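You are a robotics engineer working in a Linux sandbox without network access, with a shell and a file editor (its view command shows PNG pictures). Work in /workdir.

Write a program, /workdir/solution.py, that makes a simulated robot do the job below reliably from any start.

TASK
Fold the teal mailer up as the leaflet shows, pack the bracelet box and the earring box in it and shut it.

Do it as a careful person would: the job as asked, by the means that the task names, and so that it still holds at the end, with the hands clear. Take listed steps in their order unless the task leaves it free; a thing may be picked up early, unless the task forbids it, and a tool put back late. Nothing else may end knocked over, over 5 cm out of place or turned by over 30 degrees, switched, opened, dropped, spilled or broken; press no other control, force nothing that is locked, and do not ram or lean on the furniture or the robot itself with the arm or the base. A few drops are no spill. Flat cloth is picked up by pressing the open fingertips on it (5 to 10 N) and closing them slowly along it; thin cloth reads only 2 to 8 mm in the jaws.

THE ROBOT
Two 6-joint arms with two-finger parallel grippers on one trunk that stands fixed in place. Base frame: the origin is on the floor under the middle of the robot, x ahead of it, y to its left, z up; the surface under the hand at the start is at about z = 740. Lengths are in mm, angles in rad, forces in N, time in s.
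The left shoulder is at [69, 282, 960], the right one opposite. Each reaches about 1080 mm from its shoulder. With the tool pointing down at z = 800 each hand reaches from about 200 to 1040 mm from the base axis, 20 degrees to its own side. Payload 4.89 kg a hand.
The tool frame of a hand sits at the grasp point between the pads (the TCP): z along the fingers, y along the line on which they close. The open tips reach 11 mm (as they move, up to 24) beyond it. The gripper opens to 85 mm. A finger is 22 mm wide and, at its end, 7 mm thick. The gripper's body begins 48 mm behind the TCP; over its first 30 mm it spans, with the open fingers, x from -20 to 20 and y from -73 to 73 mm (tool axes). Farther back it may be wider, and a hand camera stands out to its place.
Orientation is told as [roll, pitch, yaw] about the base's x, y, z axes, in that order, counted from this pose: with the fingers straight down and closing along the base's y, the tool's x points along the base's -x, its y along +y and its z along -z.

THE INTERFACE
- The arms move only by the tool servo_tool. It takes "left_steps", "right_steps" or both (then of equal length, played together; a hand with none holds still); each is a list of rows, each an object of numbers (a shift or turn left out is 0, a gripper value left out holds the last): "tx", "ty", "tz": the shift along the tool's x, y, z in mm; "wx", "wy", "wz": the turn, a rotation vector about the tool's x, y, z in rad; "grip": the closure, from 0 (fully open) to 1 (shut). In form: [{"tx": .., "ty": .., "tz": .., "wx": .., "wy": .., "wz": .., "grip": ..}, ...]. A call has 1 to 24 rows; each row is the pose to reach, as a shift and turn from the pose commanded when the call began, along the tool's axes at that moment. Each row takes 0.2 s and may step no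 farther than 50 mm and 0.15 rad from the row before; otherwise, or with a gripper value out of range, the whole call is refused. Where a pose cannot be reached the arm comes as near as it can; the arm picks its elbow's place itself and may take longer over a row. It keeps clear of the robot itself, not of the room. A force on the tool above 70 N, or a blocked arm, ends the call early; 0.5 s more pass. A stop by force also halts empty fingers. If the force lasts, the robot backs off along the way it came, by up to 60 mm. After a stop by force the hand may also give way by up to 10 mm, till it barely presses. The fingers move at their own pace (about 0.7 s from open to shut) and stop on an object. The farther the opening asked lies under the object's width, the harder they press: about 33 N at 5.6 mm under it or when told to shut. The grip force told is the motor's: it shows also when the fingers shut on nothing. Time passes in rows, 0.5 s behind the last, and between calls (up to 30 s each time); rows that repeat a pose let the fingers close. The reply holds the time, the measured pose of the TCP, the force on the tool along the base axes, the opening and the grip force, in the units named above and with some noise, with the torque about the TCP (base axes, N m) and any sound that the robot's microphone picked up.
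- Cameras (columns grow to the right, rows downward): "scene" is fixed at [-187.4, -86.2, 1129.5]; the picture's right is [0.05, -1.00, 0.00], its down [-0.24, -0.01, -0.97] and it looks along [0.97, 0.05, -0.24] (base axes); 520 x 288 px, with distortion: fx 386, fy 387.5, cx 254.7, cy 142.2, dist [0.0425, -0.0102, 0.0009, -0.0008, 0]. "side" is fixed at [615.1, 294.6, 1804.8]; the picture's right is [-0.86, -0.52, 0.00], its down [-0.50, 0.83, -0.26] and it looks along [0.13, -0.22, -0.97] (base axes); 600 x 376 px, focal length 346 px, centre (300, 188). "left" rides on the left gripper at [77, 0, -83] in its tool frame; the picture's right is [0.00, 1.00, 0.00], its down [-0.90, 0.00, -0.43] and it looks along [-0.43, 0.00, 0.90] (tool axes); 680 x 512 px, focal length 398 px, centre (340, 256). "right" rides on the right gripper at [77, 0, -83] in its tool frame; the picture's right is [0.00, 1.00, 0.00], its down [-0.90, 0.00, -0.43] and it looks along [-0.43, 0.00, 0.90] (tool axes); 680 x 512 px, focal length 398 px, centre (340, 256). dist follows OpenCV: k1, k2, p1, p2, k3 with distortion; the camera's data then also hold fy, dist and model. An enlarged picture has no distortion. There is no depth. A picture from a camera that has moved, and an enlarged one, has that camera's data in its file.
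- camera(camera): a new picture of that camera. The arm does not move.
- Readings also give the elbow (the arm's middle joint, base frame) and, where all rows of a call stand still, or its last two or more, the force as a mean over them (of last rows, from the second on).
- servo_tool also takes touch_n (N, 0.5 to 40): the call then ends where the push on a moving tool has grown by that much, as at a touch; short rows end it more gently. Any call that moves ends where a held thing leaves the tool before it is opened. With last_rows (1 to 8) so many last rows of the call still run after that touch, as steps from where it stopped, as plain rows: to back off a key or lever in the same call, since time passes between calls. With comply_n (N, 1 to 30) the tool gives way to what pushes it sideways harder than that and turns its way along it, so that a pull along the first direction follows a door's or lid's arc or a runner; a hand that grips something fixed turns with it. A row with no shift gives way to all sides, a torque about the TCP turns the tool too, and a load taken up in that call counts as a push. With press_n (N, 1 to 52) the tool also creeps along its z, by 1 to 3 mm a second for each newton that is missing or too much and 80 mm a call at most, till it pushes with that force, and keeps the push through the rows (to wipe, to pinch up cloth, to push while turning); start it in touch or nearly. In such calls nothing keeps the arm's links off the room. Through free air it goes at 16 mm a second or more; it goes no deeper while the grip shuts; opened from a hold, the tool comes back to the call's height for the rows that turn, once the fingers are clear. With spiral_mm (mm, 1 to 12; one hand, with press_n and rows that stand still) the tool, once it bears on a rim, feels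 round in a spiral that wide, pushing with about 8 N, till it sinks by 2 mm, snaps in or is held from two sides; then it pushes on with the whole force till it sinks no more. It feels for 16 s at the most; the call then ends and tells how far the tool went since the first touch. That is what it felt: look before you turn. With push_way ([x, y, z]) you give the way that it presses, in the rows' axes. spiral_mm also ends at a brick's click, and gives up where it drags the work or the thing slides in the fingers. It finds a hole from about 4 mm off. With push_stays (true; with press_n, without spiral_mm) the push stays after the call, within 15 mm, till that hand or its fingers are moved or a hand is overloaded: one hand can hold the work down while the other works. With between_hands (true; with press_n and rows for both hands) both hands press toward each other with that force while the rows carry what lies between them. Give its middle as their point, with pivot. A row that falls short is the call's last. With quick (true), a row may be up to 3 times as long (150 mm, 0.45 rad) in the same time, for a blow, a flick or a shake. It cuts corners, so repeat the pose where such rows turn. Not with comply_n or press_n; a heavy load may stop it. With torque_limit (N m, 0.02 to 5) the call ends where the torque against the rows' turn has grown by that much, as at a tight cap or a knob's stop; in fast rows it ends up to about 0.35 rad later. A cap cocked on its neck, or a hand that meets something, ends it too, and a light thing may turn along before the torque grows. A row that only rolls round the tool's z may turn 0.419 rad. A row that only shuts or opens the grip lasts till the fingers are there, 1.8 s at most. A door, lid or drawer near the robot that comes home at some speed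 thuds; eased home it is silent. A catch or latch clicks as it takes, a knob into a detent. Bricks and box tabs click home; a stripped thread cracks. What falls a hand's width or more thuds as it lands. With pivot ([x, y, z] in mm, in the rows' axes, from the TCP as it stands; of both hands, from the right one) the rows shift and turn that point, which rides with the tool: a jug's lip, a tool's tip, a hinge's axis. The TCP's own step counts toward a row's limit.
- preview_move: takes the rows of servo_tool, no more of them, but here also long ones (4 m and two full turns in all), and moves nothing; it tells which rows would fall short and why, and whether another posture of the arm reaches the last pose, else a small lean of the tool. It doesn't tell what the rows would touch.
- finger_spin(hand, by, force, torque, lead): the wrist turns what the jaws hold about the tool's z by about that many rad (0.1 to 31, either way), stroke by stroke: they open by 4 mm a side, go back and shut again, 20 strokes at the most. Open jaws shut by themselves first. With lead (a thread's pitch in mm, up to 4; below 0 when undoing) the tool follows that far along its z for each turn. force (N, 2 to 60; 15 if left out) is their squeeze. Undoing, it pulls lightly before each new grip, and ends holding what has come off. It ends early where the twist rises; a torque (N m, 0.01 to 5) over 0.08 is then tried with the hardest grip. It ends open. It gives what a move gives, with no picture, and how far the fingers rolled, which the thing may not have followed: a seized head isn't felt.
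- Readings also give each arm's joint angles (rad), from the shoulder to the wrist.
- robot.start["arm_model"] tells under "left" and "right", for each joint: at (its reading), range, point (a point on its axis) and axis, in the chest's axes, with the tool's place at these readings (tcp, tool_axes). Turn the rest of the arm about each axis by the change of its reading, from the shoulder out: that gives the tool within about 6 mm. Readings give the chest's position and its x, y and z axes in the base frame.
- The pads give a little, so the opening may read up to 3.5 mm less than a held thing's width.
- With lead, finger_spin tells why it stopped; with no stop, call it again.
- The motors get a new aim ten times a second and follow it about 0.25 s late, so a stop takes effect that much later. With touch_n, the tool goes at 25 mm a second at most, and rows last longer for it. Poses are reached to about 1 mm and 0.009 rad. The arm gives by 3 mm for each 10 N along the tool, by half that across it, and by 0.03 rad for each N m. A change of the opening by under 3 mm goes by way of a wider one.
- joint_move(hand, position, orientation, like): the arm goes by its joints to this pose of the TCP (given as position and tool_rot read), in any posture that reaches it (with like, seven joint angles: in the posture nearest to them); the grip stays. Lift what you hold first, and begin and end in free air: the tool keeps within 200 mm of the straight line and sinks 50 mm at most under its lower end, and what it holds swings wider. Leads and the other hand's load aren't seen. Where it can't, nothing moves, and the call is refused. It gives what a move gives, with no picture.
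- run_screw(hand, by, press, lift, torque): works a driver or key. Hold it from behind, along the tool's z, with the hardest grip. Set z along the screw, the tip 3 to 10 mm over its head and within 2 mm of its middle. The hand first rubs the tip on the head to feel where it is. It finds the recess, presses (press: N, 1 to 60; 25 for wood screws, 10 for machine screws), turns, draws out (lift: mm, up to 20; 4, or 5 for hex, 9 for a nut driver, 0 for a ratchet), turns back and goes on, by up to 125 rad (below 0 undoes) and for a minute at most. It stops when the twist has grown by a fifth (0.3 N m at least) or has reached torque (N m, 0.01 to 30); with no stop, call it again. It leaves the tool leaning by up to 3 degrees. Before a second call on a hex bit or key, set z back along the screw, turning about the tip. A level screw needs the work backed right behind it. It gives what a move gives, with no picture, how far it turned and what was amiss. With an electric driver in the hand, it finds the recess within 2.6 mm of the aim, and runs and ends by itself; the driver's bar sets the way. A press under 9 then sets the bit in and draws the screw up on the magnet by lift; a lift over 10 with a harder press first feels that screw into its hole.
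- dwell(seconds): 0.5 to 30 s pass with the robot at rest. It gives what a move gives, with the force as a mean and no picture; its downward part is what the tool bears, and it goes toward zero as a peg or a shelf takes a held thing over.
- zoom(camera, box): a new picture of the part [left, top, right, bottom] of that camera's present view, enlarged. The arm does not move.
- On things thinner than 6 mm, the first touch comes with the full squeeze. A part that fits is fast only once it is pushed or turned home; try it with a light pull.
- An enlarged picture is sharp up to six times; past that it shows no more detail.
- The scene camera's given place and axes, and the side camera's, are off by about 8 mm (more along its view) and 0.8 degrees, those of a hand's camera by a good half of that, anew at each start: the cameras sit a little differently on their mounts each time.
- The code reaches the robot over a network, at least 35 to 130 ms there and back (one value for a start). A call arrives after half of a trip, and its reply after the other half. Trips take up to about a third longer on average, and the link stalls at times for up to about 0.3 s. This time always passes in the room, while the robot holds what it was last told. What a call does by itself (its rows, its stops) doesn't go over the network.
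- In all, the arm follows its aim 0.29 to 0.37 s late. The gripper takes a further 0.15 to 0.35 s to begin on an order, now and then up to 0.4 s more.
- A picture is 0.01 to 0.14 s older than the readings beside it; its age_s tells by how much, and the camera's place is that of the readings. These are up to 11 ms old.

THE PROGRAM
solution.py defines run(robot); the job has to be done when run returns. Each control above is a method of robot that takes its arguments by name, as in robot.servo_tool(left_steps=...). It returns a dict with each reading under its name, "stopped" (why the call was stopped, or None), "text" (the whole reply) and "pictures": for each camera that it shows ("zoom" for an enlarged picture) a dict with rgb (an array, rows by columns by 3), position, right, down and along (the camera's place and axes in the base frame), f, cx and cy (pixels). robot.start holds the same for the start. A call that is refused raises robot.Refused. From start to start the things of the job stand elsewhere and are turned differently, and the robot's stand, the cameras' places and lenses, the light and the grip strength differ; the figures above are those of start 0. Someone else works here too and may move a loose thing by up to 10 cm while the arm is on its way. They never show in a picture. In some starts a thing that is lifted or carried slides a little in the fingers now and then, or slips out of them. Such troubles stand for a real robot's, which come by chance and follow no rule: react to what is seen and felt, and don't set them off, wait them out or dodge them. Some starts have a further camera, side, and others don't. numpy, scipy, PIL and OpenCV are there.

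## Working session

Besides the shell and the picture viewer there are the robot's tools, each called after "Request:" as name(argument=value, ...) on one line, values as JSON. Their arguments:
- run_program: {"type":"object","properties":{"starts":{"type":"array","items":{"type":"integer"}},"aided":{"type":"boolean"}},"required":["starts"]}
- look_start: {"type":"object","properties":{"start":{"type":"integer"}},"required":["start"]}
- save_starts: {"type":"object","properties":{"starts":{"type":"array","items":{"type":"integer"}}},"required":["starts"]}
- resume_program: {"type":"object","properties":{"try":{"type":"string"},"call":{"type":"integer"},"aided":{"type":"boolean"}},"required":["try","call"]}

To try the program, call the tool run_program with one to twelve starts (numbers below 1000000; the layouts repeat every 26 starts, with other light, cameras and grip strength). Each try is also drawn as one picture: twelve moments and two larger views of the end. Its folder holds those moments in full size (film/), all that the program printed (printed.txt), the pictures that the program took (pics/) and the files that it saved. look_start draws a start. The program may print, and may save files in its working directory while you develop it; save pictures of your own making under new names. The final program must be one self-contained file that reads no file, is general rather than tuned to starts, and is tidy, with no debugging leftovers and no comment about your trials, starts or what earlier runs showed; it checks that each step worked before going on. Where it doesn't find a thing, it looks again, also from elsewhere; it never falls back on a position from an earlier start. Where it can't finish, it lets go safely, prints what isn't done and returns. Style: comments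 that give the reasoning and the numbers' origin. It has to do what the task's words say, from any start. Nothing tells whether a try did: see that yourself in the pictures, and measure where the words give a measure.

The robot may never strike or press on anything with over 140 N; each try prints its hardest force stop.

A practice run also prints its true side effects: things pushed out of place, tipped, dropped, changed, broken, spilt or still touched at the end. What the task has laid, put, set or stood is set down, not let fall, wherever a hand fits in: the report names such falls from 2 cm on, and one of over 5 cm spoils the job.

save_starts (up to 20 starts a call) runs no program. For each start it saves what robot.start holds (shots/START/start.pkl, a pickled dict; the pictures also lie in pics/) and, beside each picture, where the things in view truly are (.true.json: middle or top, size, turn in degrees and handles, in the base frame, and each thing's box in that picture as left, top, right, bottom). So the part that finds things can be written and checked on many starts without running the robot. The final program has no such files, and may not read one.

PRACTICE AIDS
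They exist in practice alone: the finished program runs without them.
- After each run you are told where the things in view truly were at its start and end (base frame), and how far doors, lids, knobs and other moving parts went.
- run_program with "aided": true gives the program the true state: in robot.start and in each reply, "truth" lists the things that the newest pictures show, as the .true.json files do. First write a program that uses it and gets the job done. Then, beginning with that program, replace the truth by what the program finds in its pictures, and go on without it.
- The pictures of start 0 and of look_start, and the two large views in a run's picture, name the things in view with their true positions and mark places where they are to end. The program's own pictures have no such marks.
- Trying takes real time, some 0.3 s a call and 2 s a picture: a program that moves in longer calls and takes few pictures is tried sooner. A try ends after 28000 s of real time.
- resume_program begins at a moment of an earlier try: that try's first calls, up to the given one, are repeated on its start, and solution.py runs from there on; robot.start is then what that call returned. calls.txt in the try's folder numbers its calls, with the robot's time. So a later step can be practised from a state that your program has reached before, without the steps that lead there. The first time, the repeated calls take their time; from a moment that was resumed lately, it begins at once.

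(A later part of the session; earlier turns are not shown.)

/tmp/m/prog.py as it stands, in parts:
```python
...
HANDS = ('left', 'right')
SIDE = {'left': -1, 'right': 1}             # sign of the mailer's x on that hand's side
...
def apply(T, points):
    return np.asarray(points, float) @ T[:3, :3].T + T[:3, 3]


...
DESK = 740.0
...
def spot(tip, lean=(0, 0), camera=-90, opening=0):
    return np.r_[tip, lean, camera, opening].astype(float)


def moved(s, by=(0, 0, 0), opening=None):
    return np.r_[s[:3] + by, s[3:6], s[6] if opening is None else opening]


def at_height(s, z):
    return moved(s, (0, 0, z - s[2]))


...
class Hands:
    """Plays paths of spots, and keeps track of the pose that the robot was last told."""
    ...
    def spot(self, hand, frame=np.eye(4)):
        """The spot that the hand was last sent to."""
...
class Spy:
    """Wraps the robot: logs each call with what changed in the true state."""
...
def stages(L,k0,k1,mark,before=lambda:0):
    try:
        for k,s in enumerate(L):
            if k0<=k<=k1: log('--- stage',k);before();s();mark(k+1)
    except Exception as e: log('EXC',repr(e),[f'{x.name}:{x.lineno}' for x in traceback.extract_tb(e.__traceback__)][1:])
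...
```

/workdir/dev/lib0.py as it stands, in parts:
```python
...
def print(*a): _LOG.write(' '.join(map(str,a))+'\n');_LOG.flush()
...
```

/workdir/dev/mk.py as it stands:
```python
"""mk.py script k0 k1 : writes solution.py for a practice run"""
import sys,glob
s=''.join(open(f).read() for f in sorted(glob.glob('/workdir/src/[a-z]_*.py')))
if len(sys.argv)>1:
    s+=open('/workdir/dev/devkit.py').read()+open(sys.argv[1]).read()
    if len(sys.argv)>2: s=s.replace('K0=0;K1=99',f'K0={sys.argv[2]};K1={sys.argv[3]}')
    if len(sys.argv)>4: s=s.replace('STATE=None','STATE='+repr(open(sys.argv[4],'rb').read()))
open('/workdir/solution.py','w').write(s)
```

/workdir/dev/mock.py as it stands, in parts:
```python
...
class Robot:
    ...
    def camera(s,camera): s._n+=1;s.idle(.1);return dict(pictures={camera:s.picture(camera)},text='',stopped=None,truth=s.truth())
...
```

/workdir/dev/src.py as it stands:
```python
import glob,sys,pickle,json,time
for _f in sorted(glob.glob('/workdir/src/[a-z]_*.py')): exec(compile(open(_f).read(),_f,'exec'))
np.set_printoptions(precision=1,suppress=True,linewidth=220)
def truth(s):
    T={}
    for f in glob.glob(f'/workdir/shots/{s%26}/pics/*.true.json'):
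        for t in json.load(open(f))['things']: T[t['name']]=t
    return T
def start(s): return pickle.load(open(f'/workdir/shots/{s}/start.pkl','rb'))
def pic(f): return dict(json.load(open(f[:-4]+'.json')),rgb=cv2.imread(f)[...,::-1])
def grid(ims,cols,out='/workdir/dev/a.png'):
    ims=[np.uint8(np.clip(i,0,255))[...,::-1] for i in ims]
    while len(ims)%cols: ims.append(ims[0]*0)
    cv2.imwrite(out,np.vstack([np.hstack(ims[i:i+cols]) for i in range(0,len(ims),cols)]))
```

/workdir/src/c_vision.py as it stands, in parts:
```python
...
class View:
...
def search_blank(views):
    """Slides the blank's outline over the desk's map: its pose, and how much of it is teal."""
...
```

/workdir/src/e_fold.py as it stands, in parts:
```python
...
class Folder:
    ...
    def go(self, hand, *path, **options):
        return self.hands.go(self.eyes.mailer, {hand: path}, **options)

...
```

View /workdir/dev/top.png

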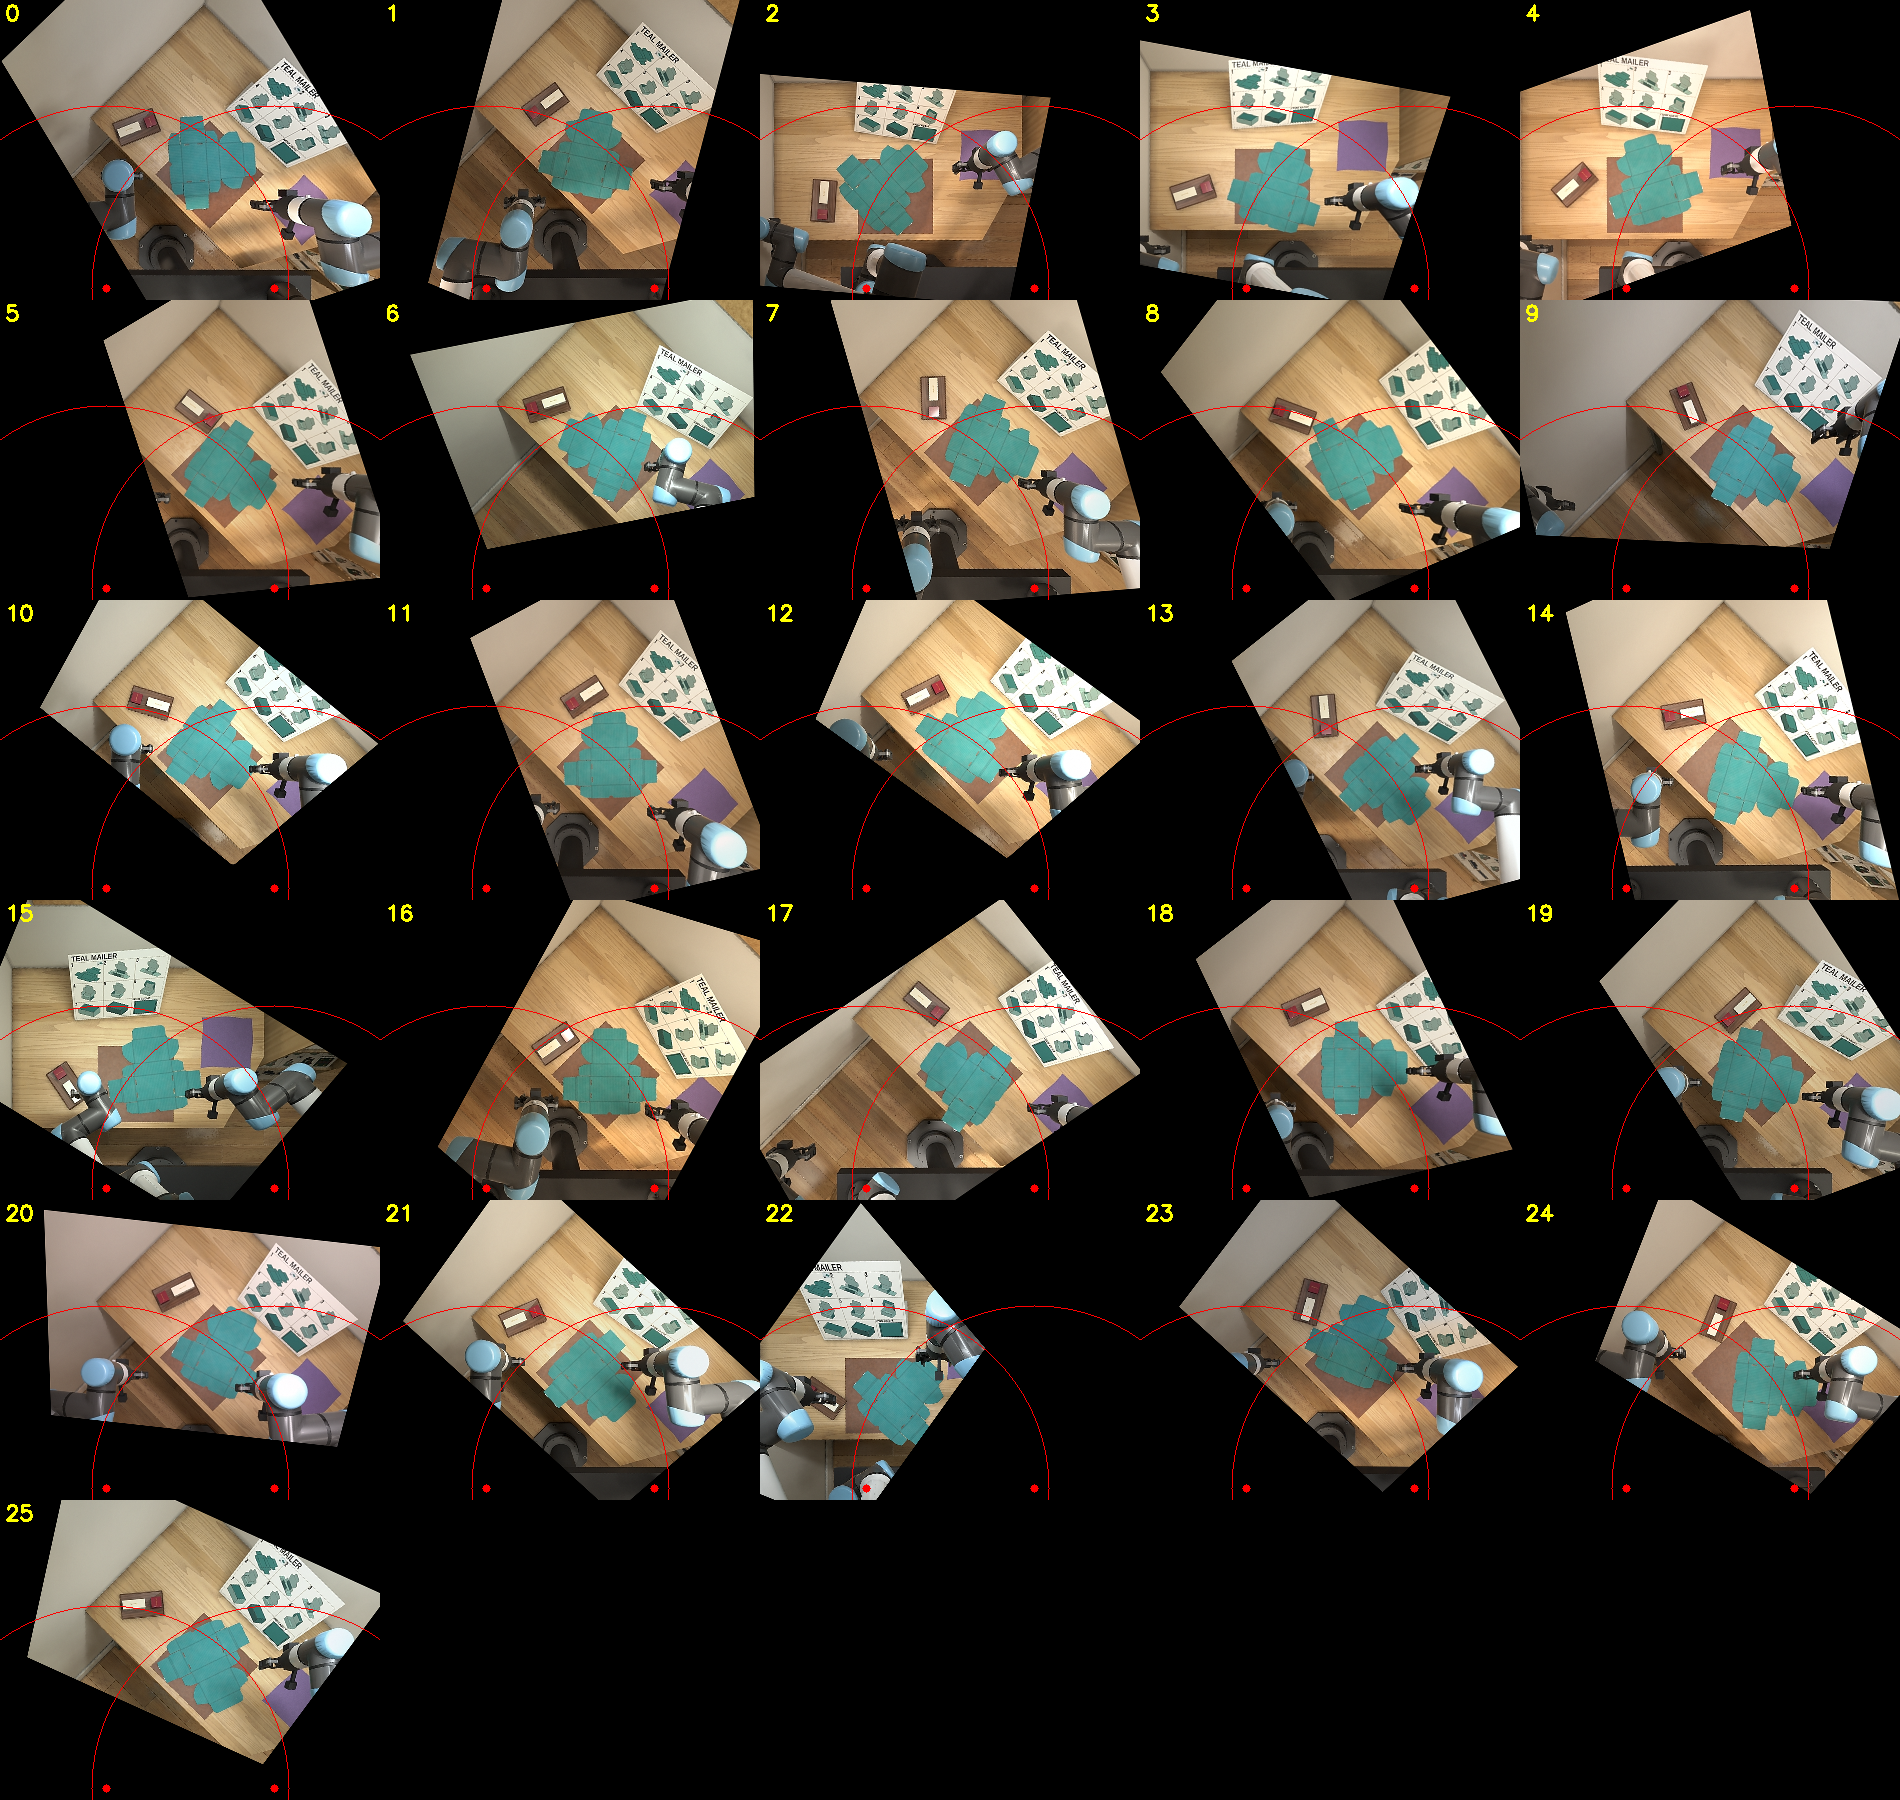

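```bash
cd /workdir/dev && python - <<'E'
from src import *
for s in range(26):
    d=start(s);P=d['pictures'];T=truth(s)
    print(s,[k for k in P if 'dist' in P[k]],round(P['left']['f']),round(P['right']['f']),P['left']['rgb'].shape[:2],np.int32(d['left_position']),np.int32(d['right_position']),*[np.int32(np.r_[T[n]['centre'][:2],T[n]['yaw']]) for n in('teal mailer','bracelet box','earring box')])
print(list(T));print(P['scene'].keys())
E
cat > /workdir/dev/s1.py <<'E'
MOCK=dict(start=16);K0=0;K1=99
def run(robot,k0=K0,k1=K1,mark=lambda k:0):
    spy=Spy(robot);H=Hands(spy)
    def s0():
        M,q=search_blank([View(p) for k,p in robot.start['pictures'].items() if k!='side'])
        c=apply(M,(0,55,0));W=np.eye(4)
        def post(h,b,z=345):
            p=c+(-120,-200*SIDE[h],z);d=(p-H.arms[h].base)*(1,1,0);n=np.linalg.norm(d)
            p=p-d/n*(n-np.clip(n,380,800));return spot(p,camera=-180+SIDE[h]*b)
        H.go(W,{h:[at_height(moved(H.spot(h),opening=0),DESK+345),post(h,-65)] for h in HANDS},rest=1)
        for b in(-65,10,100):
            if b>-60: H.go(W,{h:[post(h,b)] for h in HANDS},rest=1)
            for h in HANDS: spy.camera(camera=h)
    stages([s0],k0,k1,mark)
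E
cd /workdir && python dev/run.py dev/s1.py && python dev/mk.py dev/s1.py
```

```text
0 ['scene'] 398 398 (512, 680) [ 624  321 1012] [ 530 -181 1054] [ 694  -24 -176] [854 300 111] [894 198  21]
1 ['scene'] 398 398 (512, 680) [589 207 980] [ 652 -297 1022] [ 660  -69 -102] [1012   97  -54] [ 947  186 -144]
2 ['scene'] 398 398 (512, 680) [310 782 982] [ 560   23 1024] [ 526  384 -137] [536 639  -4] [426 647 -94]
3 ['scene'] 398 398 (512, 680) [ 296  770 1015] [ 467   82 1032] [ 489  274 -107] [528 715 108] [562 611  18]
4 ['scene'] 398 398 (512, 680) [285 763 984] [ 560   17 1030] [519 273 -73] [545 709 131] [617 626  41]
5 ['scene'] 398 398 (512, 680) [ 583  176 1050] [ 629 -380 1041] [ 691 -143  146] [975  -9  52] [907 -95 -38]
6 ['scene'] 398 398 (512, 680) [ 428  566 1101] [ 605 -423  982] [ 726 -257  -21] [985  63 -72] [ 951  168 -162]
7 ['scene'] 398 398 (512, 680) [ 538  156 1068] [ 647 -283  975] [ 803 -133  157] [1052   87    2] [942  83 -88]
8 ['scene'] 398 398 (512, 680) [525 281 983] [ 525 -194 1052] [ 684  -49 -156] [ 906  156 -111] [945 259 159]
9 ['scene'] 398 398 (512, 680) [ 403  591 1044] [ 647 -388 1066] [ 687 -166  152] [ 925   92 -158] [1027  132  112]
10 ['scene'] 398 398 (512, 680) [ 709  267 1008] [ 642 -228  997] [781 -56 144] [ 962  163 -107] [994 268 163]
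11 ['scene'] 398 398 (512, 680) [553  92 996] [ 552 -340 1051] [ 645 -206  -88] [1041 -106  -57] [ 981  -14 -147]
12 ['scene'] 398 398 (512, 680) [ 655  338 1061] [ 609 -187  989] [ 756  -36 -125] [1001  170  117] [1051   72   27]
13 ['scene'] 398 398 (512, 680) [ 597  180 1076] [ 631 -351 1030] [ 647 -250  134] [968  28   5] [859  18 -85]
14 ['scene'] 398 398 (512, 680) [608 261 991] [ 573 -328 1037] [ 602 -134  163] [928  93 -81] [ 910  201 -171]
15 ['scene'] 398 398 (512, 680) [475 510 976] [ 467   79 1046] [556 184 -83] [ 528  596 -146] [620 657 124]
16 ['scene'] 398 398 (512, 680) [ 611  160 1025] [ 577 -277 1028] [ 566 -188  -90] [769 112 125] [832  22  35]
17 ['scene'] 398 398 (512, 680) [ 394  599 1080] [ 534 -286 1053] [ 561 -134  -36] [1015  148   49] [943  65 -41]
18 ['scene'] 398 398 (512, 680) [528 285 995] [ 651 -253 1008] [669 -78 180] [984  89 -67] [ 940  190 -157]
19 ['scene'] 398 398 (512, 680) [589 121 994] [ 539 -378  992] [ 627 -140  166] [ 970 -154  -47] [ 895  -74 -137]
20 ['scene'] 398 398 (512, 680) [608 230 973] [ 566 -225 1075] [ 665 -118 -116] [1050   53  -64] [1002  152 -154]
21 ['scene'] 398 398 (512, 680) [ 668  263 1027] [ 656 -216 1020] [658 -75 133] [895 271 114] [939 170  24]
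22 ['scene'] 398 398 (512, 680) [ 422  489 1032] [ 556   70 1048] [ 449  276 -133] [ 484  600 -125] [547 690 145]
23 ['scene'] 398 398 (512, 680) [695 272 973] [ 679 -293  996] [ 716  -98 -113] [944 116 164] [1050   85   74]
24 ['scene'] 398 398 (512, 680) [ 647  152 1026] [ 582 -384  987] [ 583 -244  174] [874 -22 158] [976 -63  68]
25 ['scene'] 398 398 (512, 680) [ 375  636 1022] [ 602 -240 1043] [739 -59 116] [974 284  95] [983 175   5]
['teal mailer', 'bracelet box', 'teal mailer inside', 'earring box', 'teal mailer left lid wing', 'teal mailer lid', 'teal mailer left back ear', 'teal mailer tuck flap', 'teal mailer back wall', 'teal mailer left outer wall', 'teal mailer left wall top', 'teal mailer right lid wing', 'teal mailer left inner wall', 'teal mailer right back ear', 'teal mailer left front ear', 'mailer leaflet']
dict_keys(['position', 'right', 'down', 'along', 'f', 'cx', 'cy', 'fy', 'dist', 'model', 'age_s', 'rgb'])
--- stage 0
[1] s0 3.4s L(-207.4,-60.1,344.5) R(195.3,-61.9,345.1) | 
[2] s0 camera left | 
[3] s0 camera right | 
[4] s0 6.4s L(-207.4,-60.1,344.5) R(195.3,-61.9,345.1) | 
[5] s0 camera left | 
[6] s0 camera right | 
[7] s0 9.8s L(-207.4,-60.1,344.5) R(195.3,-61.9,345.1) | 
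[8] s0 camera left | 
[9] s0 camera right | 

2s real, sim 0..10s, peak 0N
```

Request:
run_program(starts=[0,2,5,6,7,9,10,17,23,25], aided=true)

```text
start 0: the program ran to its end; ended at 10 s after 9 calls; force stops 0; side effects: none; picture: runs/022_start0/film.png
truly, at the start (base frame, mm): teal mailer middle [694.0, -24.0, 741.0], turned -176.0 degrees; bracelet box middle [854.0, 300.0, 753.0], turned 111.0 degrees; teal mailer inside top [695.0, -28.0, 743.0], turned -176.0 degrees; earring box middle [894.0, 198.0, 753.0], turned 21.0 degrees; teal mailer right back ear middle [579.0, -124.0, 741.0], turned to 0.0 degrees (shut 90.0, open 0.0); teal mailer right lid wing middle [597.0, -216.0, 741.0], turned to 0.0 degrees (shut 90.0, open 0.0); teal mailer right wall top middle [530.0, -35.0, 741.0], turned to 0.0 degrees (shut 90.0, open 0.0); teal mailer right inner wall middle [496.0, -37.0, 741.0], turned to 0.0 degrees (shut 90.0, open 0.0); teal mailer right outer wall middle [565.0, -33.0, 741.0], turned to 0.0 degrees (shut 90.0, open 0.0); teal mailer lid middle [707.0, -208.0, 741.0], turned to 0.0 degrees (shut 90.0, open 0.0); teal mailer back wall middle [701.0, -117.0, 741.0], turned to -0.0 degrees (shut 90.0, open 0.0); wooden order tray middle [869.0, 263.0, 744.0], turned 21.0 degrees; teal mailer front wall middle [688.0, 69.0, 741.0], turned to 0.0 degrees (shut 90.0, open 0.0); teal mailer tuck flap middle [713.0, -296.0, 741.0], turned to -0.0 degrees (shut 90.0, open 0.0); teal mailer right front ear middle [566.0, 59.0, 741.0], turned to -0.0 degrees (shut 90.0, open 0.0); teal mailer left front ear middle [810.0, 76.0, 741.0], turned to -0.0 degrees (shut 90.0, open 0.0)
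truly, at the end (base frame, mm): teal mailer middle [694.0, -24.0, 741.0], turned -176.0 degrees; bracelet box middle [854.0, 300.0, 753.0], turned 111.0 degrees; teal mailer inside top [695.0, -28.0, 743.0], turned -176.0 degrees; earring box middle [894.0, 198.0, 753.0], turned 21.0 degrees; teal mailer right front ear middle [566.0, 59.0, 741.0], turned to -0.0 degrees (shut 90.0, open 0.0); teal mailer right lid wing middle [597.0, -216.0, 741.0], turned to 0.0 degrees (shut 90.0, open 0.0); teal mailer front wall middle [688.0, 69.0, 741.0], turned to 0.0 degrees (shut 90.0, open 0.0); teal mailer tuck flap middle [713.0, -296.0, 741.0], turned to -0.0 degrees (shut 90.0, open 0.0); teal mailer lid middle [707.0, -208.0, 741.0], turned to 0.0 degrees (shut 90.0, open 0.0); teal mailer right outer wall middle [565.0, -33.0, 741.0], turned to 0.0 degrees (shut 90.0, open 0.0); teal mailer right wall top middle [530.0, -35.0, 741.0], turned to 0.0 degrees (shut 90.0, open 0.0); teal mailer right back ear middle [579.0, -124.0, 741.0], turned to 0.0 degrees (shut 90.0, open 0.0); teal mailer right inner wall middle [496.0, -37.0, 741.0], turned to 0.0 degrees (shut 90.0, open 0.0); teal mailer back wall middle [701.0, -117.0, 741.0], turned to -0.0 degrees (shut 90.0, open 0.0); mailer leaflet middle [883.0, -394.0, 873.0], turned -133.0 degrees; teal mailer left front ear middle [810.0, 76.0, 741.0], turned to -0.0 degrees (shut 90.0, open 0.0)
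truly, parts that move: teal mailer right back ear turns from 90 (shut) to 0 (open) degrees: 0 at the start, 0 to 0 on the way, 0 at the end; teal mailer right lid wing turns from 90 (shut) to 0 (open) degrees: 0 at the start, 0 to 0 on the way, 0 at the end; teal mailer right wall top turns from 90 (shut) to 0 (open) degrees: 0 at the start, 0 to 0 on the way, 0 at the end; teal mailer right inner wall turns from 90 (shut) to 0 (open) degrees: 0 at the start, 0 to 0 on the way, 0 at the end; teal mailer right outer wall turns from 90 (shut) to 0 (open) degrees: 0 at the start, 0 to 0 on the way, 0 at the end; teal mailer lid turns from 90 (shut) to 0 (open) degrees: 0 at the start, 0 to 0 on the way, 0 at the end; teal mailer back wall turns from 90 (shut) to 0 (open) degrees: -0 at the start, -0 to -0 on the way, -0 at the end; teal mailer front wall turns from 90 (shut) to 0 (open) degrees: 0 at the start, 0 to 0 on the way, 0 at the end

start 2: the program ran to its end; ended at 11 s after 9 calls; force stops 0; side effects: none; picture: runs/022_start2/film.png
truly, at the start (base frame, mm): teal mailer middle [526.0, 384.0, 741.0], turned -137.0 degrees; bracelet box middle [536.0, 639.0, 753.0], turned -4.0 degrees; teal mailer inside top [529.0, 381.0, 743.0], turned -137.0 degrees; earring box middle [426.0, 647.0, 753.0], turned -94.0 degrees; teal mailer right lid wing middle [571.0, 173.0, 741.0], turned to 0.0 degrees (shut 90.0, open 0.0); wooden order tray middle [496.0, 642.0, 744.0], turned -94.0 degrees; teal mailer right back ear middle [498.0, 234.0, 741.0], turned to 0.0 degrees (shut 90.0, open 0.0); teal mailer tuck flap middle [711.0, 184.0, 741.0], turned to -0.0 degrees (shut 90.0, open 0.0); teal mailer lid middle [651.0, 249.0,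 741.0], turned to 0.0 degrees (shut 90.0, open 0.0); purple cloth middle [727.0, -174.0, 740.0], its own corners [[599.0, -43.0, 741.0], [594.0, -292.0, 741.0], [847.0, -299.0, 741.0], [851.0, -50.0, 742.0]], 100% lying open; teal mailer right inner wall middle [380.0, 249.0, 741.0], turned to 0.0 degrees (shut 90.0, open 0.0); teal mailer right wall top middle [405.0, 273.0, 741.0], turned to 0.0 degrees (shut 90.0, open 0.0); teal mailer back wall middle [589.0, 316.0, 741.0], turned to -0.0 degrees (shut 90.0, open 0.0); teal mailer right outer wall middle [431.0, 296.0, 741.0], turned to 0.0 degrees (shut 90.0, open 0.0); teal mailer left front ear middle [554.0, 535.0, 741.0], turned to -0.0 degrees (shut 90.0, open 0.0); teal mailer front wall middle [463.0, 452.0, 741.0], turned to 0.0 degrees (shut 90.0, open 0.0)
truly, at the end (base frame, mm): teal mailer middle [526.0, 384.0, 741.0], turned -137.0 degrees; bracelet box middle [536.0, 639.0, 753.0], turned -4.0 degrees; teal mailer inside top [529.0, 381.0, 743.0], turned -137.0 degrees; earring box middle [426.0, 647.0, 753.0], turned -94.0 degrees; teal mailer front wall middle [463.0, 452.0, 741.0], turned to 0.0 degrees (shut 90.0, open 0.0); teal mailer right inner wall middle [380.0, 249.0, 741.0], turned to 0.0 degrees (shut 90.0, open 0.0); teal mailer right back ear middle [498.0, 234.0, 741.0], turned to 0.0 degrees (shut 90.0, open 0.0); wooden order tray middle [496.0, 642.0, 744.0], turned -94.0 degrees; teal mailer right wall top middle [405.0, 273.0, 741.0], turned to 0.0 degrees (shut 90.0, open 0.0); teal mailer left front ear middle [554.0, 535.0, 741.0], turned to -0.0 degrees (shut 90.0, open 0.0); teal mailer right outer wall middle [431.0, 296.0, 741.0], turned to 0.0 degrees (shut 90.0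, open 0.0); teal mailer right lid wing middle [571.0, 173.0, 741.0], turned to 0.0 degrees (shut 90.0, open 0.0); teal mailer right front ear middle [374.0, 369.0, 741.0], turned to -0.0 degrees (shut 90.0, open 0.0); teal mailer left outer wall middle [622.0, 472.0, 741.0], turned to 0.0 degrees (shut 90.0, open 0.0); teal mailer left wall top middle [647.0, 496.0, 741.0], turned to 0.0 degrees (shut 90.0, open 0.0); teal mailer back wall middle [589.0, 316.0, 741.0], turned to -0.0 degrees (shut 90.0, open 0.0)
truly, parts that move: teal mailer right lid wing turns from 90 (shut) to 0 (open) degrees: 0 at the start, 0 to 0 on the way, 0 at the end; teal mailer right back ear turns from 90 (shut) to 0 (open) degrees: 0 at the start, 0 to 0 on the way, 0 at the end; teal mailer tuck flap turns from 90 (shut) to 0 (open) degrees: -0 at the start, -0 to -0 on the way, -0 at the end; teal mailer lid turns from 90 (shut) to 0 (open) degrees: 0 at the start, 0 to 0 on the way, 0 at the end; teal mailer right inner wall turns from 90 (shut) to 0 (open) degrees: 0 at the start, 0 to 0 on the way, 0 at the end; teal mailer right wall top turns from 90 (shut) to 0 (open) degrees: 0 at the start, 0 to 0 on the way, 0 at the end; teal mailer back wall turns from 90 (shut) to 0 (open) degrees: -0 at the start, -0 to -0 on the way, -0 at the end; teal mailer right outer wall turns from 90 (shut) to 0 (open) degrees: 0 at the start, 0 to 0 on the way, 0 at the end

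start 5: the program ran to its end; ended at 10 s after 9 calls; force stops 0; side effects: none; picture: runs/022_start5/film.png
truly, at the start (base frame, mm): teal mailer middle [691.0, -143.0, 741.0], turned 146.0 degrees; bracelet box middle [975.0, -9.0, 753.0], turned 52.0 degrees; teal mailer inside top [689.0, -146.0, 743.0], turned 146.0 degrees; earring box middle [907.0, -95.0, 753.0], turned -38.0 degrees; teal mailer left lid wing middle [677.0, -358.0, 741.0], turned to 0.0 degrees (shut 90.0, open 0.0); teal mailer tuck flap middle [537.0, -367.0, 741.0], turned to -0.0 degrees (shut 90.0, open 0.0); teal mailer lid middle [587.0, -295.0, 741.0], turned to 0.0 degrees (shut 90.0, open 0.0); teal mailer left back ear middle [740.0, -288.0, 741.0], turned to 0.0 degrees (shut 90.0, open 0.0); teal mailer back wall middle [638.0, -220.0, 741.0], turned to -0.0 degrees (shut 90.0, open 0.0); mailer leaflet middle [885.0, -517.0, 873.0], turned -140.0 degrees; teal mailer right front ear middle [642.0, 2.0, 741.0], turned to -0.0 degrees (shut 90.0, open 0.0); teal mailer right lid wing middle [495.0, -233.0, 741.0], turned to 0.0 degrees (shut 90.0, open 0.0); teal mailer right inner wall middle [527.0, -30.0, 741.0], turned to 0.0 degrees (shut 90.0, open 0.0); teal mailer left outer wall middle [798.0, -216.0, 741.0], turned to 0.0 degrees (shut 90.0, open 0.0); teal mailer right wall top middle [555.0, -50.0, 741.0], turned to 0.0 degrees (shut 90.0, open 0.0); teal mailer left wall top middle [827.0, -236.0, 741.0], turned to 0.0 degrees (shut 90.0, open 0.0)
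truly, at the end (base frame, mm): teal mailer middle [691.0, -143.0, 741.0], turned 146.0 degrees; bracelet box middle [975.0, -9.0, 753.0], turned 52.0 degrees; teal mailer inside top [689.0, -146.0, 743.0], turned 146.0 degrees; earring box middle [907.0, -95.0, 753.0], turned -38.0 degrees; teal mailer tuck flap middle [537.0, -367.0, 741.0], turned to -0.0 degrees (shut 90.0, open 0.0); teal mailer right inner wall middle [527.0, -30.0, 741.0], turned to 0.0 degrees (shut 90.0, open 0.0); teal mailer right wall top middle [555.0, -50.0, 741.0], turned to 0.0 degrees (shut 90.0, open 0.0); teal mailer right outer wall middle [584.0, -69.0, 741.0], turned to 0.0 degrees (shut 90.0, open 0.0); teal mailer right front ear middle [642.0, 2.0, 741.0], turned to -0.0 degrees (shut 90.0, open 0.0); teal mailer lid middle [587.0, -295.0, 741.0], turned to 0.0 degrees (shut 90.0, open 0.0); teal mailer left lid wing middle [677.0, -358.0, 741.0], turned to 0.0 degrees (shut 90.0, open 0.0); teal mailer right back ear middle [538.0, -149.0, 741.0], turned to 0.0 degrees (shut 90.0, open 0.0); teal mailer right lid wing middle [495.0, -233.0, 741.0], turned to 0.0 degrees (shut 90.0, open 0.0); teal mailer back wall middle [638.0, -220.0, 741.0], turned to -0.0 degrees (shut 90.0, open 0.0); teal mailer front wall middle [744.0, -66.0, 741.0], turned to 0.0 degrees (shut 90.0, open 0.0); teal mailer left back ear middle [740.0, -288.0, 741.0], turned to 0.0 degrees (shut 90.0, open 0.0)
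truly, parts that move: teal mailer left lid wing turns from 90 (shut) to 0 (open) degrees: 0 at the start, 0 to 0 on the way, 0 at the end; teal mailer tuck flap turns from 90 (shut) to 0 (open) degrees: -0 at the start, -0 to -0 on the way, -0 at the end; teal mailer lid turns from 90 (shut) to 0 (open) degrees: 0 at the start, 0 to 0 on the way, 0 at the end; teal mailer left back ear turns from 90 (shut) to 0 (open) degrees: 0 at the start, 0 to 0 on the way, 0 at the end; teal mailer back wall turns from 90 (shut) to 0 (open) degrees: -0 at the start, -0 to -0 on the way, -0 at the end; teal mailer right front ear turns from 90 (shut) to 0 (open) degrees: -0 at the start, -0 to -0 on the way, -0 at the end; teal mailer right lid wing turns from 90 (shut) to 0 (open) degrees: 0 at the start, 0 to 0 on the way, 0 at the end; teal mailer right inner wall turns from 90 (shut) to 0 (open) degrees: 0 at the start, 0 to 0 on the way, 0 at the end

start 6: the program ran to its end; ended at 11 s after 9 calls; force stops 0; side effects: none; picture: runs/022_start6/film.png
truly, at the start (base frame, mm): teal mailer middle [726.0, -257.0, 741.0], turned -21.0 degrees; bracelet box middle [985.0, 63.0, 753.0], turned -72.0 degrees; teal mailer inside top [728.0, -254.0, 743.0], turned -21.0 degrees; earring box middle [951.0, 168.0, 753.0], turned -162.0 degrees; teal mailer front wall middle [692.0, -344.0, 741.0], turned to 0.0 degrees (shut 90.0, open 0.0); teal mailer left front ear middle [579.0, -298.0, 741.0], turned to -0.0 degrees (shut 90.0, open 0.0); teal mailer right front ear middle [807.0, -387.0, 741.0], turned to -0.0 degrees (shut 90.0, open 0.0); teal mailer left outer wall middle [605.0, -210.0, 741.0], turned to 0.0 degrees (shut 90.0, open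 0.0); teal mailer left wall top middle [573.0, -197.0, 741.0], turned to 0.0 degrees (shut 90.0, open 0.0); teal mailer left inner wall middle [541.0, -185.0, 741.0], turned to 0.0 degrees (shut 90.0, open 0.0); teal mailer right outer wall middle [847.0, -305.0, 741.0], turned to 0.0 degrees (shut 90.0, open 0.0); teal mailer right wall top middle [880.0, -318.0, 741.0], turned to 0.0 degrees (shut 90.0, open 0.0); purple cloth middle [532.0, -707.0, 740.0], its own corners [[534.0, -524.0, 741.0], [355.0, -698.0, 741.0], [529.0, -881.0, 741.0], [708.0, -708.0, 742.0]], 100% lying open; teal mailer back wall middle [760.0, -171.0, 741.0], turned to -0.0 degrees (shut 90.0, open 0.0); teal mailer left back ear middle [646.0, -127.0, 741.0], turned to 0.0 degrees (shut 90.0, open 0.0); mailer leaflet middle [938.0, -570.0, 873.0], turned -119.0 degrees
truly, at the end (base frame, mm): teal mailer middle [726.0, -257.0, 741.0], turned -21.0 degrees; bracelet box middle [985.0, 63.0, 753.0], turned -72.0 degrees; teal mailer inside top [728.0, -254.0, 743.0], turned -21.0 degrees; earring box middle [951.0, 168.0, 753.0], turned -162.0 degrees; teal mailer left lid wing middle [691.0, -44.0, 741.0], turned to 0.0 degrees (shut 90.0, open 0.0); teal mailer front wall middle [692.0, -344.0, 741.0], turned to 0.0 degrees (shut 90.0, open 0.0); teal mailer left back ear middle [646.0, -127.0, 741.0], turned to 0.0 degrees (shut 90.0, open 0.0); teal mailer left front ear middle [579.0, -298.0, 741.0], turned to -0.0 degrees (shut 90.0, open 0.0); teal mailer lid middle [794.0, -86.0, 741.0], turned to 0.0 degrees (shut 90.0, open 0.0); teal mailer right front ear middle [807.0, -387.0, 741.0], turned to -0.0 degrees (shut 90.0, open 0.0); teal mailer left wall top middle [573.0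, -197.0, 741.0], turned to 0.0 degrees (shut 90.0, open 0.0); teal mailer left inner wall middle [541.0, -185.0, 741.0], turned to 0.0 degrees (shut 90.0, open 0.0); teal mailer left outer wall middle [605.0, -210.0, 741.0], turned to 0.0 degrees (shut 90.0, open 0.0); teal mailer tuck flap middle [826.0, -4.0, 741.0], turned to -0.0 degrees (shut 90.0, open 0.0); teal mailer back wall middle [760.0, -171.0, 741.0], turned to -0.0 degrees (shut 90.0, open 0.0); mailer leaflet middle [938.0, -570.0, 873.0], turned -119.0 degrees
truly, parts that move: teal mailer front wall turns from 90 (shut) to 0 (open) degrees: 0 at the start, 0 to 0 on the way, 0 at the end; teal mailer left front ear turns from 90 (shut) to 0 (open) degrees: -0 at the start, -0 to -0 on the way, -0 at the end; teal mailer right front ear turns from 90 (shut) to 0 (open) degrees: -0 at the start, -0 to -0 on the way, -0 at the end; teal mailer left outer wall turns from 90 (shut) to 0 (open) degrees: 0 at the start, 0 to 0 on the way, 0 at the end; teal mailer left wall top turns from 90 (shut) to 0 (open) degrees: 0 at the start, 0 to 0 on the way, 0 at the end; teal mailer left inner wall turns from 90 (shut) to 0 (open) degrees: 0 at the start, 0 to 0 on the way, 0 at the end; teal mailer right outer wall turns from 90 (shut) to 0 (open) degrees: 0 at the start, 0 to 0 on the way, 0 at the end; teal mailer right wall top turns from 90 (shut) to 0 (open) degrees: 0 at the start, 0 to 0 on the way, 0 at the end

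start 7: the program ran to its end; ended at 11 s after 9 calls; force stops 0; side effects: none; picture: runs/022_start7/film.png
truly, at the start (base frame, mm): teal mailer middle [803.0, -133.0, 741.0], turned 157.0 degrees; bracelet box middle [1052.0, 87.0, 753.0], turned 2.0 degrees; teal mailer inside top [802.0, -137.0, 743.0], turned 157.0 degrees; earring box middle [942.0, 83.0, 753.0], turned -88.0 degrees; teal mailer right lid wing middle [629.0, -260.0, 741.0], turned to 0.0 degrees (shut 90.0, open 0.0); teal mailer lid middle [731.0, -303.0, 741.0], turned to 0.0 degrees (shut 90.0, open 0.0); teal mailer tuck flap middle [696.0, -383.0, 741.0], turned to -0.0 degrees (shut 90.0, open 0.0); teal mailer right back ear middle [655.0, -169.0, 741.0], turned to 0.0 degrees (shut 90.0, open 0.0); teal mailer back wall middle [767.0, -219.0, 741.0], turned to -0.0 degrees (shut 90.0, open 0.0); teal mailer left lid wing middle [832.0, -347.0, 741.0], turned to 0.0 degrees (shut 90.0, open 0.0); teal mailer right outer wall middle [684.0, -82.0, 741.0], turned to 0.0 degrees (shut 90.0, open 0.0); teal mailer right wall top middle [651.0, -68.0, 741.0], turned to 0.0 degrees (shut 90.0, open 0.0); teal mailer right inner wall middle [620.0, -55.0, 741.0], turned to 0.0 degrees (shut 90.0, open 0.0); teal mailer left back ear middle [880.0, -265.0, 741.0], turned to 0.0 degrees (shut 90.0, open 0.0); teal mailer left outer wall middle [923.0, -184.0, 741.0], turned to 0.0 degrees (shut 90.0, open 0.0); teal mailer right front ear middle [727.0, -1.0, 741.0], turned to -0.0 degrees (shut 90.0, open 0.0)
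truly, at the end (base frame, mm): teal mailer middle [803.0, -133.0, 741.0], turned 157.0 degrees; bracelet box middle [1052.0, 87.0, 753.0], turned 2.0 degrees; teal mailer inside top [802.0, -137.0, 743.0], turned 157.0 degrees; earring box middle [942.0, 83.0, 753.0], turned -88.0 degrees; teal mailer tuck flap middle [696.0, -383.0, 741.0], turned to -0.0 degrees (shut 90.0, open 0.0); teal mailer right front ear middle [727.0, -1.0, 741.0], turned to -0.0 degrees (shut 90.0, open 0.0); teal mailer right wall top middle [651.0, -68.0, 741.0], turned to 0.0 degrees (shut 90.0, open 0.0); teal mailer right inner wall middle [620.0, -55.0, 741.0], turned to 0.0 degrees (shut 90.0, open 0.0); teal mailer right outer wall middle [684.0, -82.0, 741.0], turned to 0.0 degrees (shut 90.0, open 0.0); teal mailer lid middle [731.0, -303.0, 741.0], turned to 0.0 degrees (shut 90.0, open 0.0); teal mailer right lid wing middle [629.0, -260.0, 741.0], turned to 0.0 degrees (shut 90.0, open 0.0); teal mailer left lid wing middle [832.0, -347.0, 741.0], turned to 0.0 degrees (shut 90.0, open 0.0); teal mailer right back ear middle [655.0, -169.0, 741.0], turned to 0.0 degrees (shut 90.0, open 0.0); teal mailer front wall middle [840.0, -48.0, 741.0], turned to 0.0 degrees (shut 90.0, open 0.0); teal mailer back wall middle [767.0, -219.0, 741.0], turned to -0.0 degrees (shut 90.0, open 0.0); purple cloth middle [568.0, -601.0, 740.0], its own corners [[570.0, -418.0, 741.0], [390.0, -592.0, 741.0], [564.0, -775.0, 741.0], [743.0, -602.0, 742.0]], 100% lying open
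truly, parts that move: teal mailer right lid wing turns from 90 (shut) to 0 (open) degrees: 0 at the start, 0 to 0 on the way, 0 at the end; teal mailer lid turns from 90 (shut) to 0 (open) degrees: 0 at the start, 0 to 0 on the way, 0 at the end; teal mailer tuck flap turns from 90 (shut) to 0 (open) degrees: -0 at the start, -0 to -0 on the way, -0 at the end; teal mailer right back ear turns from 90 (shut) to 0 (open) degrees: 0 at the start, 0 to 0 on the way, 0 at the end; teal mailer back wall turns from 90 (shut) to 0 (open) degrees: -0 at the start, -0 to -0 on the way, -0 at the end; teal mailer left lid wing turns from 90 (shut) to 0 (open) degrees: 0 at the start, 0 to 0 on the way, 0 at the end; teal mailer right outer wall turns from 90 (shut) to 0 (open) degrees: 0 at the start, 0 to 0 on the way, 0 at the end; teal mailer right wall top turns from 90 (shut) to 0 (open) degrees: 0 at the start, 0 to 0 on the way, 0 at the end

start 9: the program ran to its end; ended at 11 s after 9 calls; force stops 0; side effects: none; picture: runs/022_start9/film.png
truly, at the start (base frame, mm): teal mailer middle [687.0, -166.0, 741.0], turned 152.0 degrees; bracelet box middle [925.0, 92.0, 753.0], turned -158.0 degrees; teal mailer inside top [686.0, -169.0, 743.0], turned 152.0 degrees; earring box middle [1027.0, 132.0, 753.0], turned 112.0 degrees; teal mailer left lid wing middle [697.0, -381.0, 741.0], turned to 0.0 degrees (shut 90.0, open 0.0); teal mailer lid middle [600.0, -328.0, 741.0], turned to 0.0 degrees (shut 90.0, open 0.0); teal mailer tuck flap middle [558.0, -405.0, 741.0], turned to -0.0 degrees (shut 90.0, open 0.0); teal mailer left back ear middle [752.0, -305.0, 741.0], turned to 0.0 degrees (shut 90.0, open 0.0); teal mailer back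 wall middle [643.0, -248.0, 741.0], turned to -0.0 degrees (shut 90.0, open 0.0); teal mailer right lid wing middle [502.0, -277.0, 741.0], turned to 0.0 degrees (shut 90.0, open 0.0); teal mailer left outer wall middle [802.0, -227.0, 741.0], turned to 0.0 degrees (shut 90.0, open 0.0); teal mailer right back ear middle [536.0, -188.0, 741.0], turned to 0.0 degrees (shut 90.0, open 0.0); teal mailer left wall top middle [833.0, -244.0, 741.0], turned to 0.0 degrees (shut 90.0, open 0.0); teal mailer left inner wall middle [863.0, -260.0, 741.0], turned to 0.0 degrees (shut 90.0, open 0.0); purple cloth middle [532.0, -636.0, 740.0], its own corners [[534.0, -453.0, 741.0], [355.0, -627.0, 741.0], [529.0, -810.0, 741.0], [708.0, -637.0, 742.0]], 100% lying open; mailer leaflet middle [1009.0, -447.0, 873.0], turned -129.0 degrees
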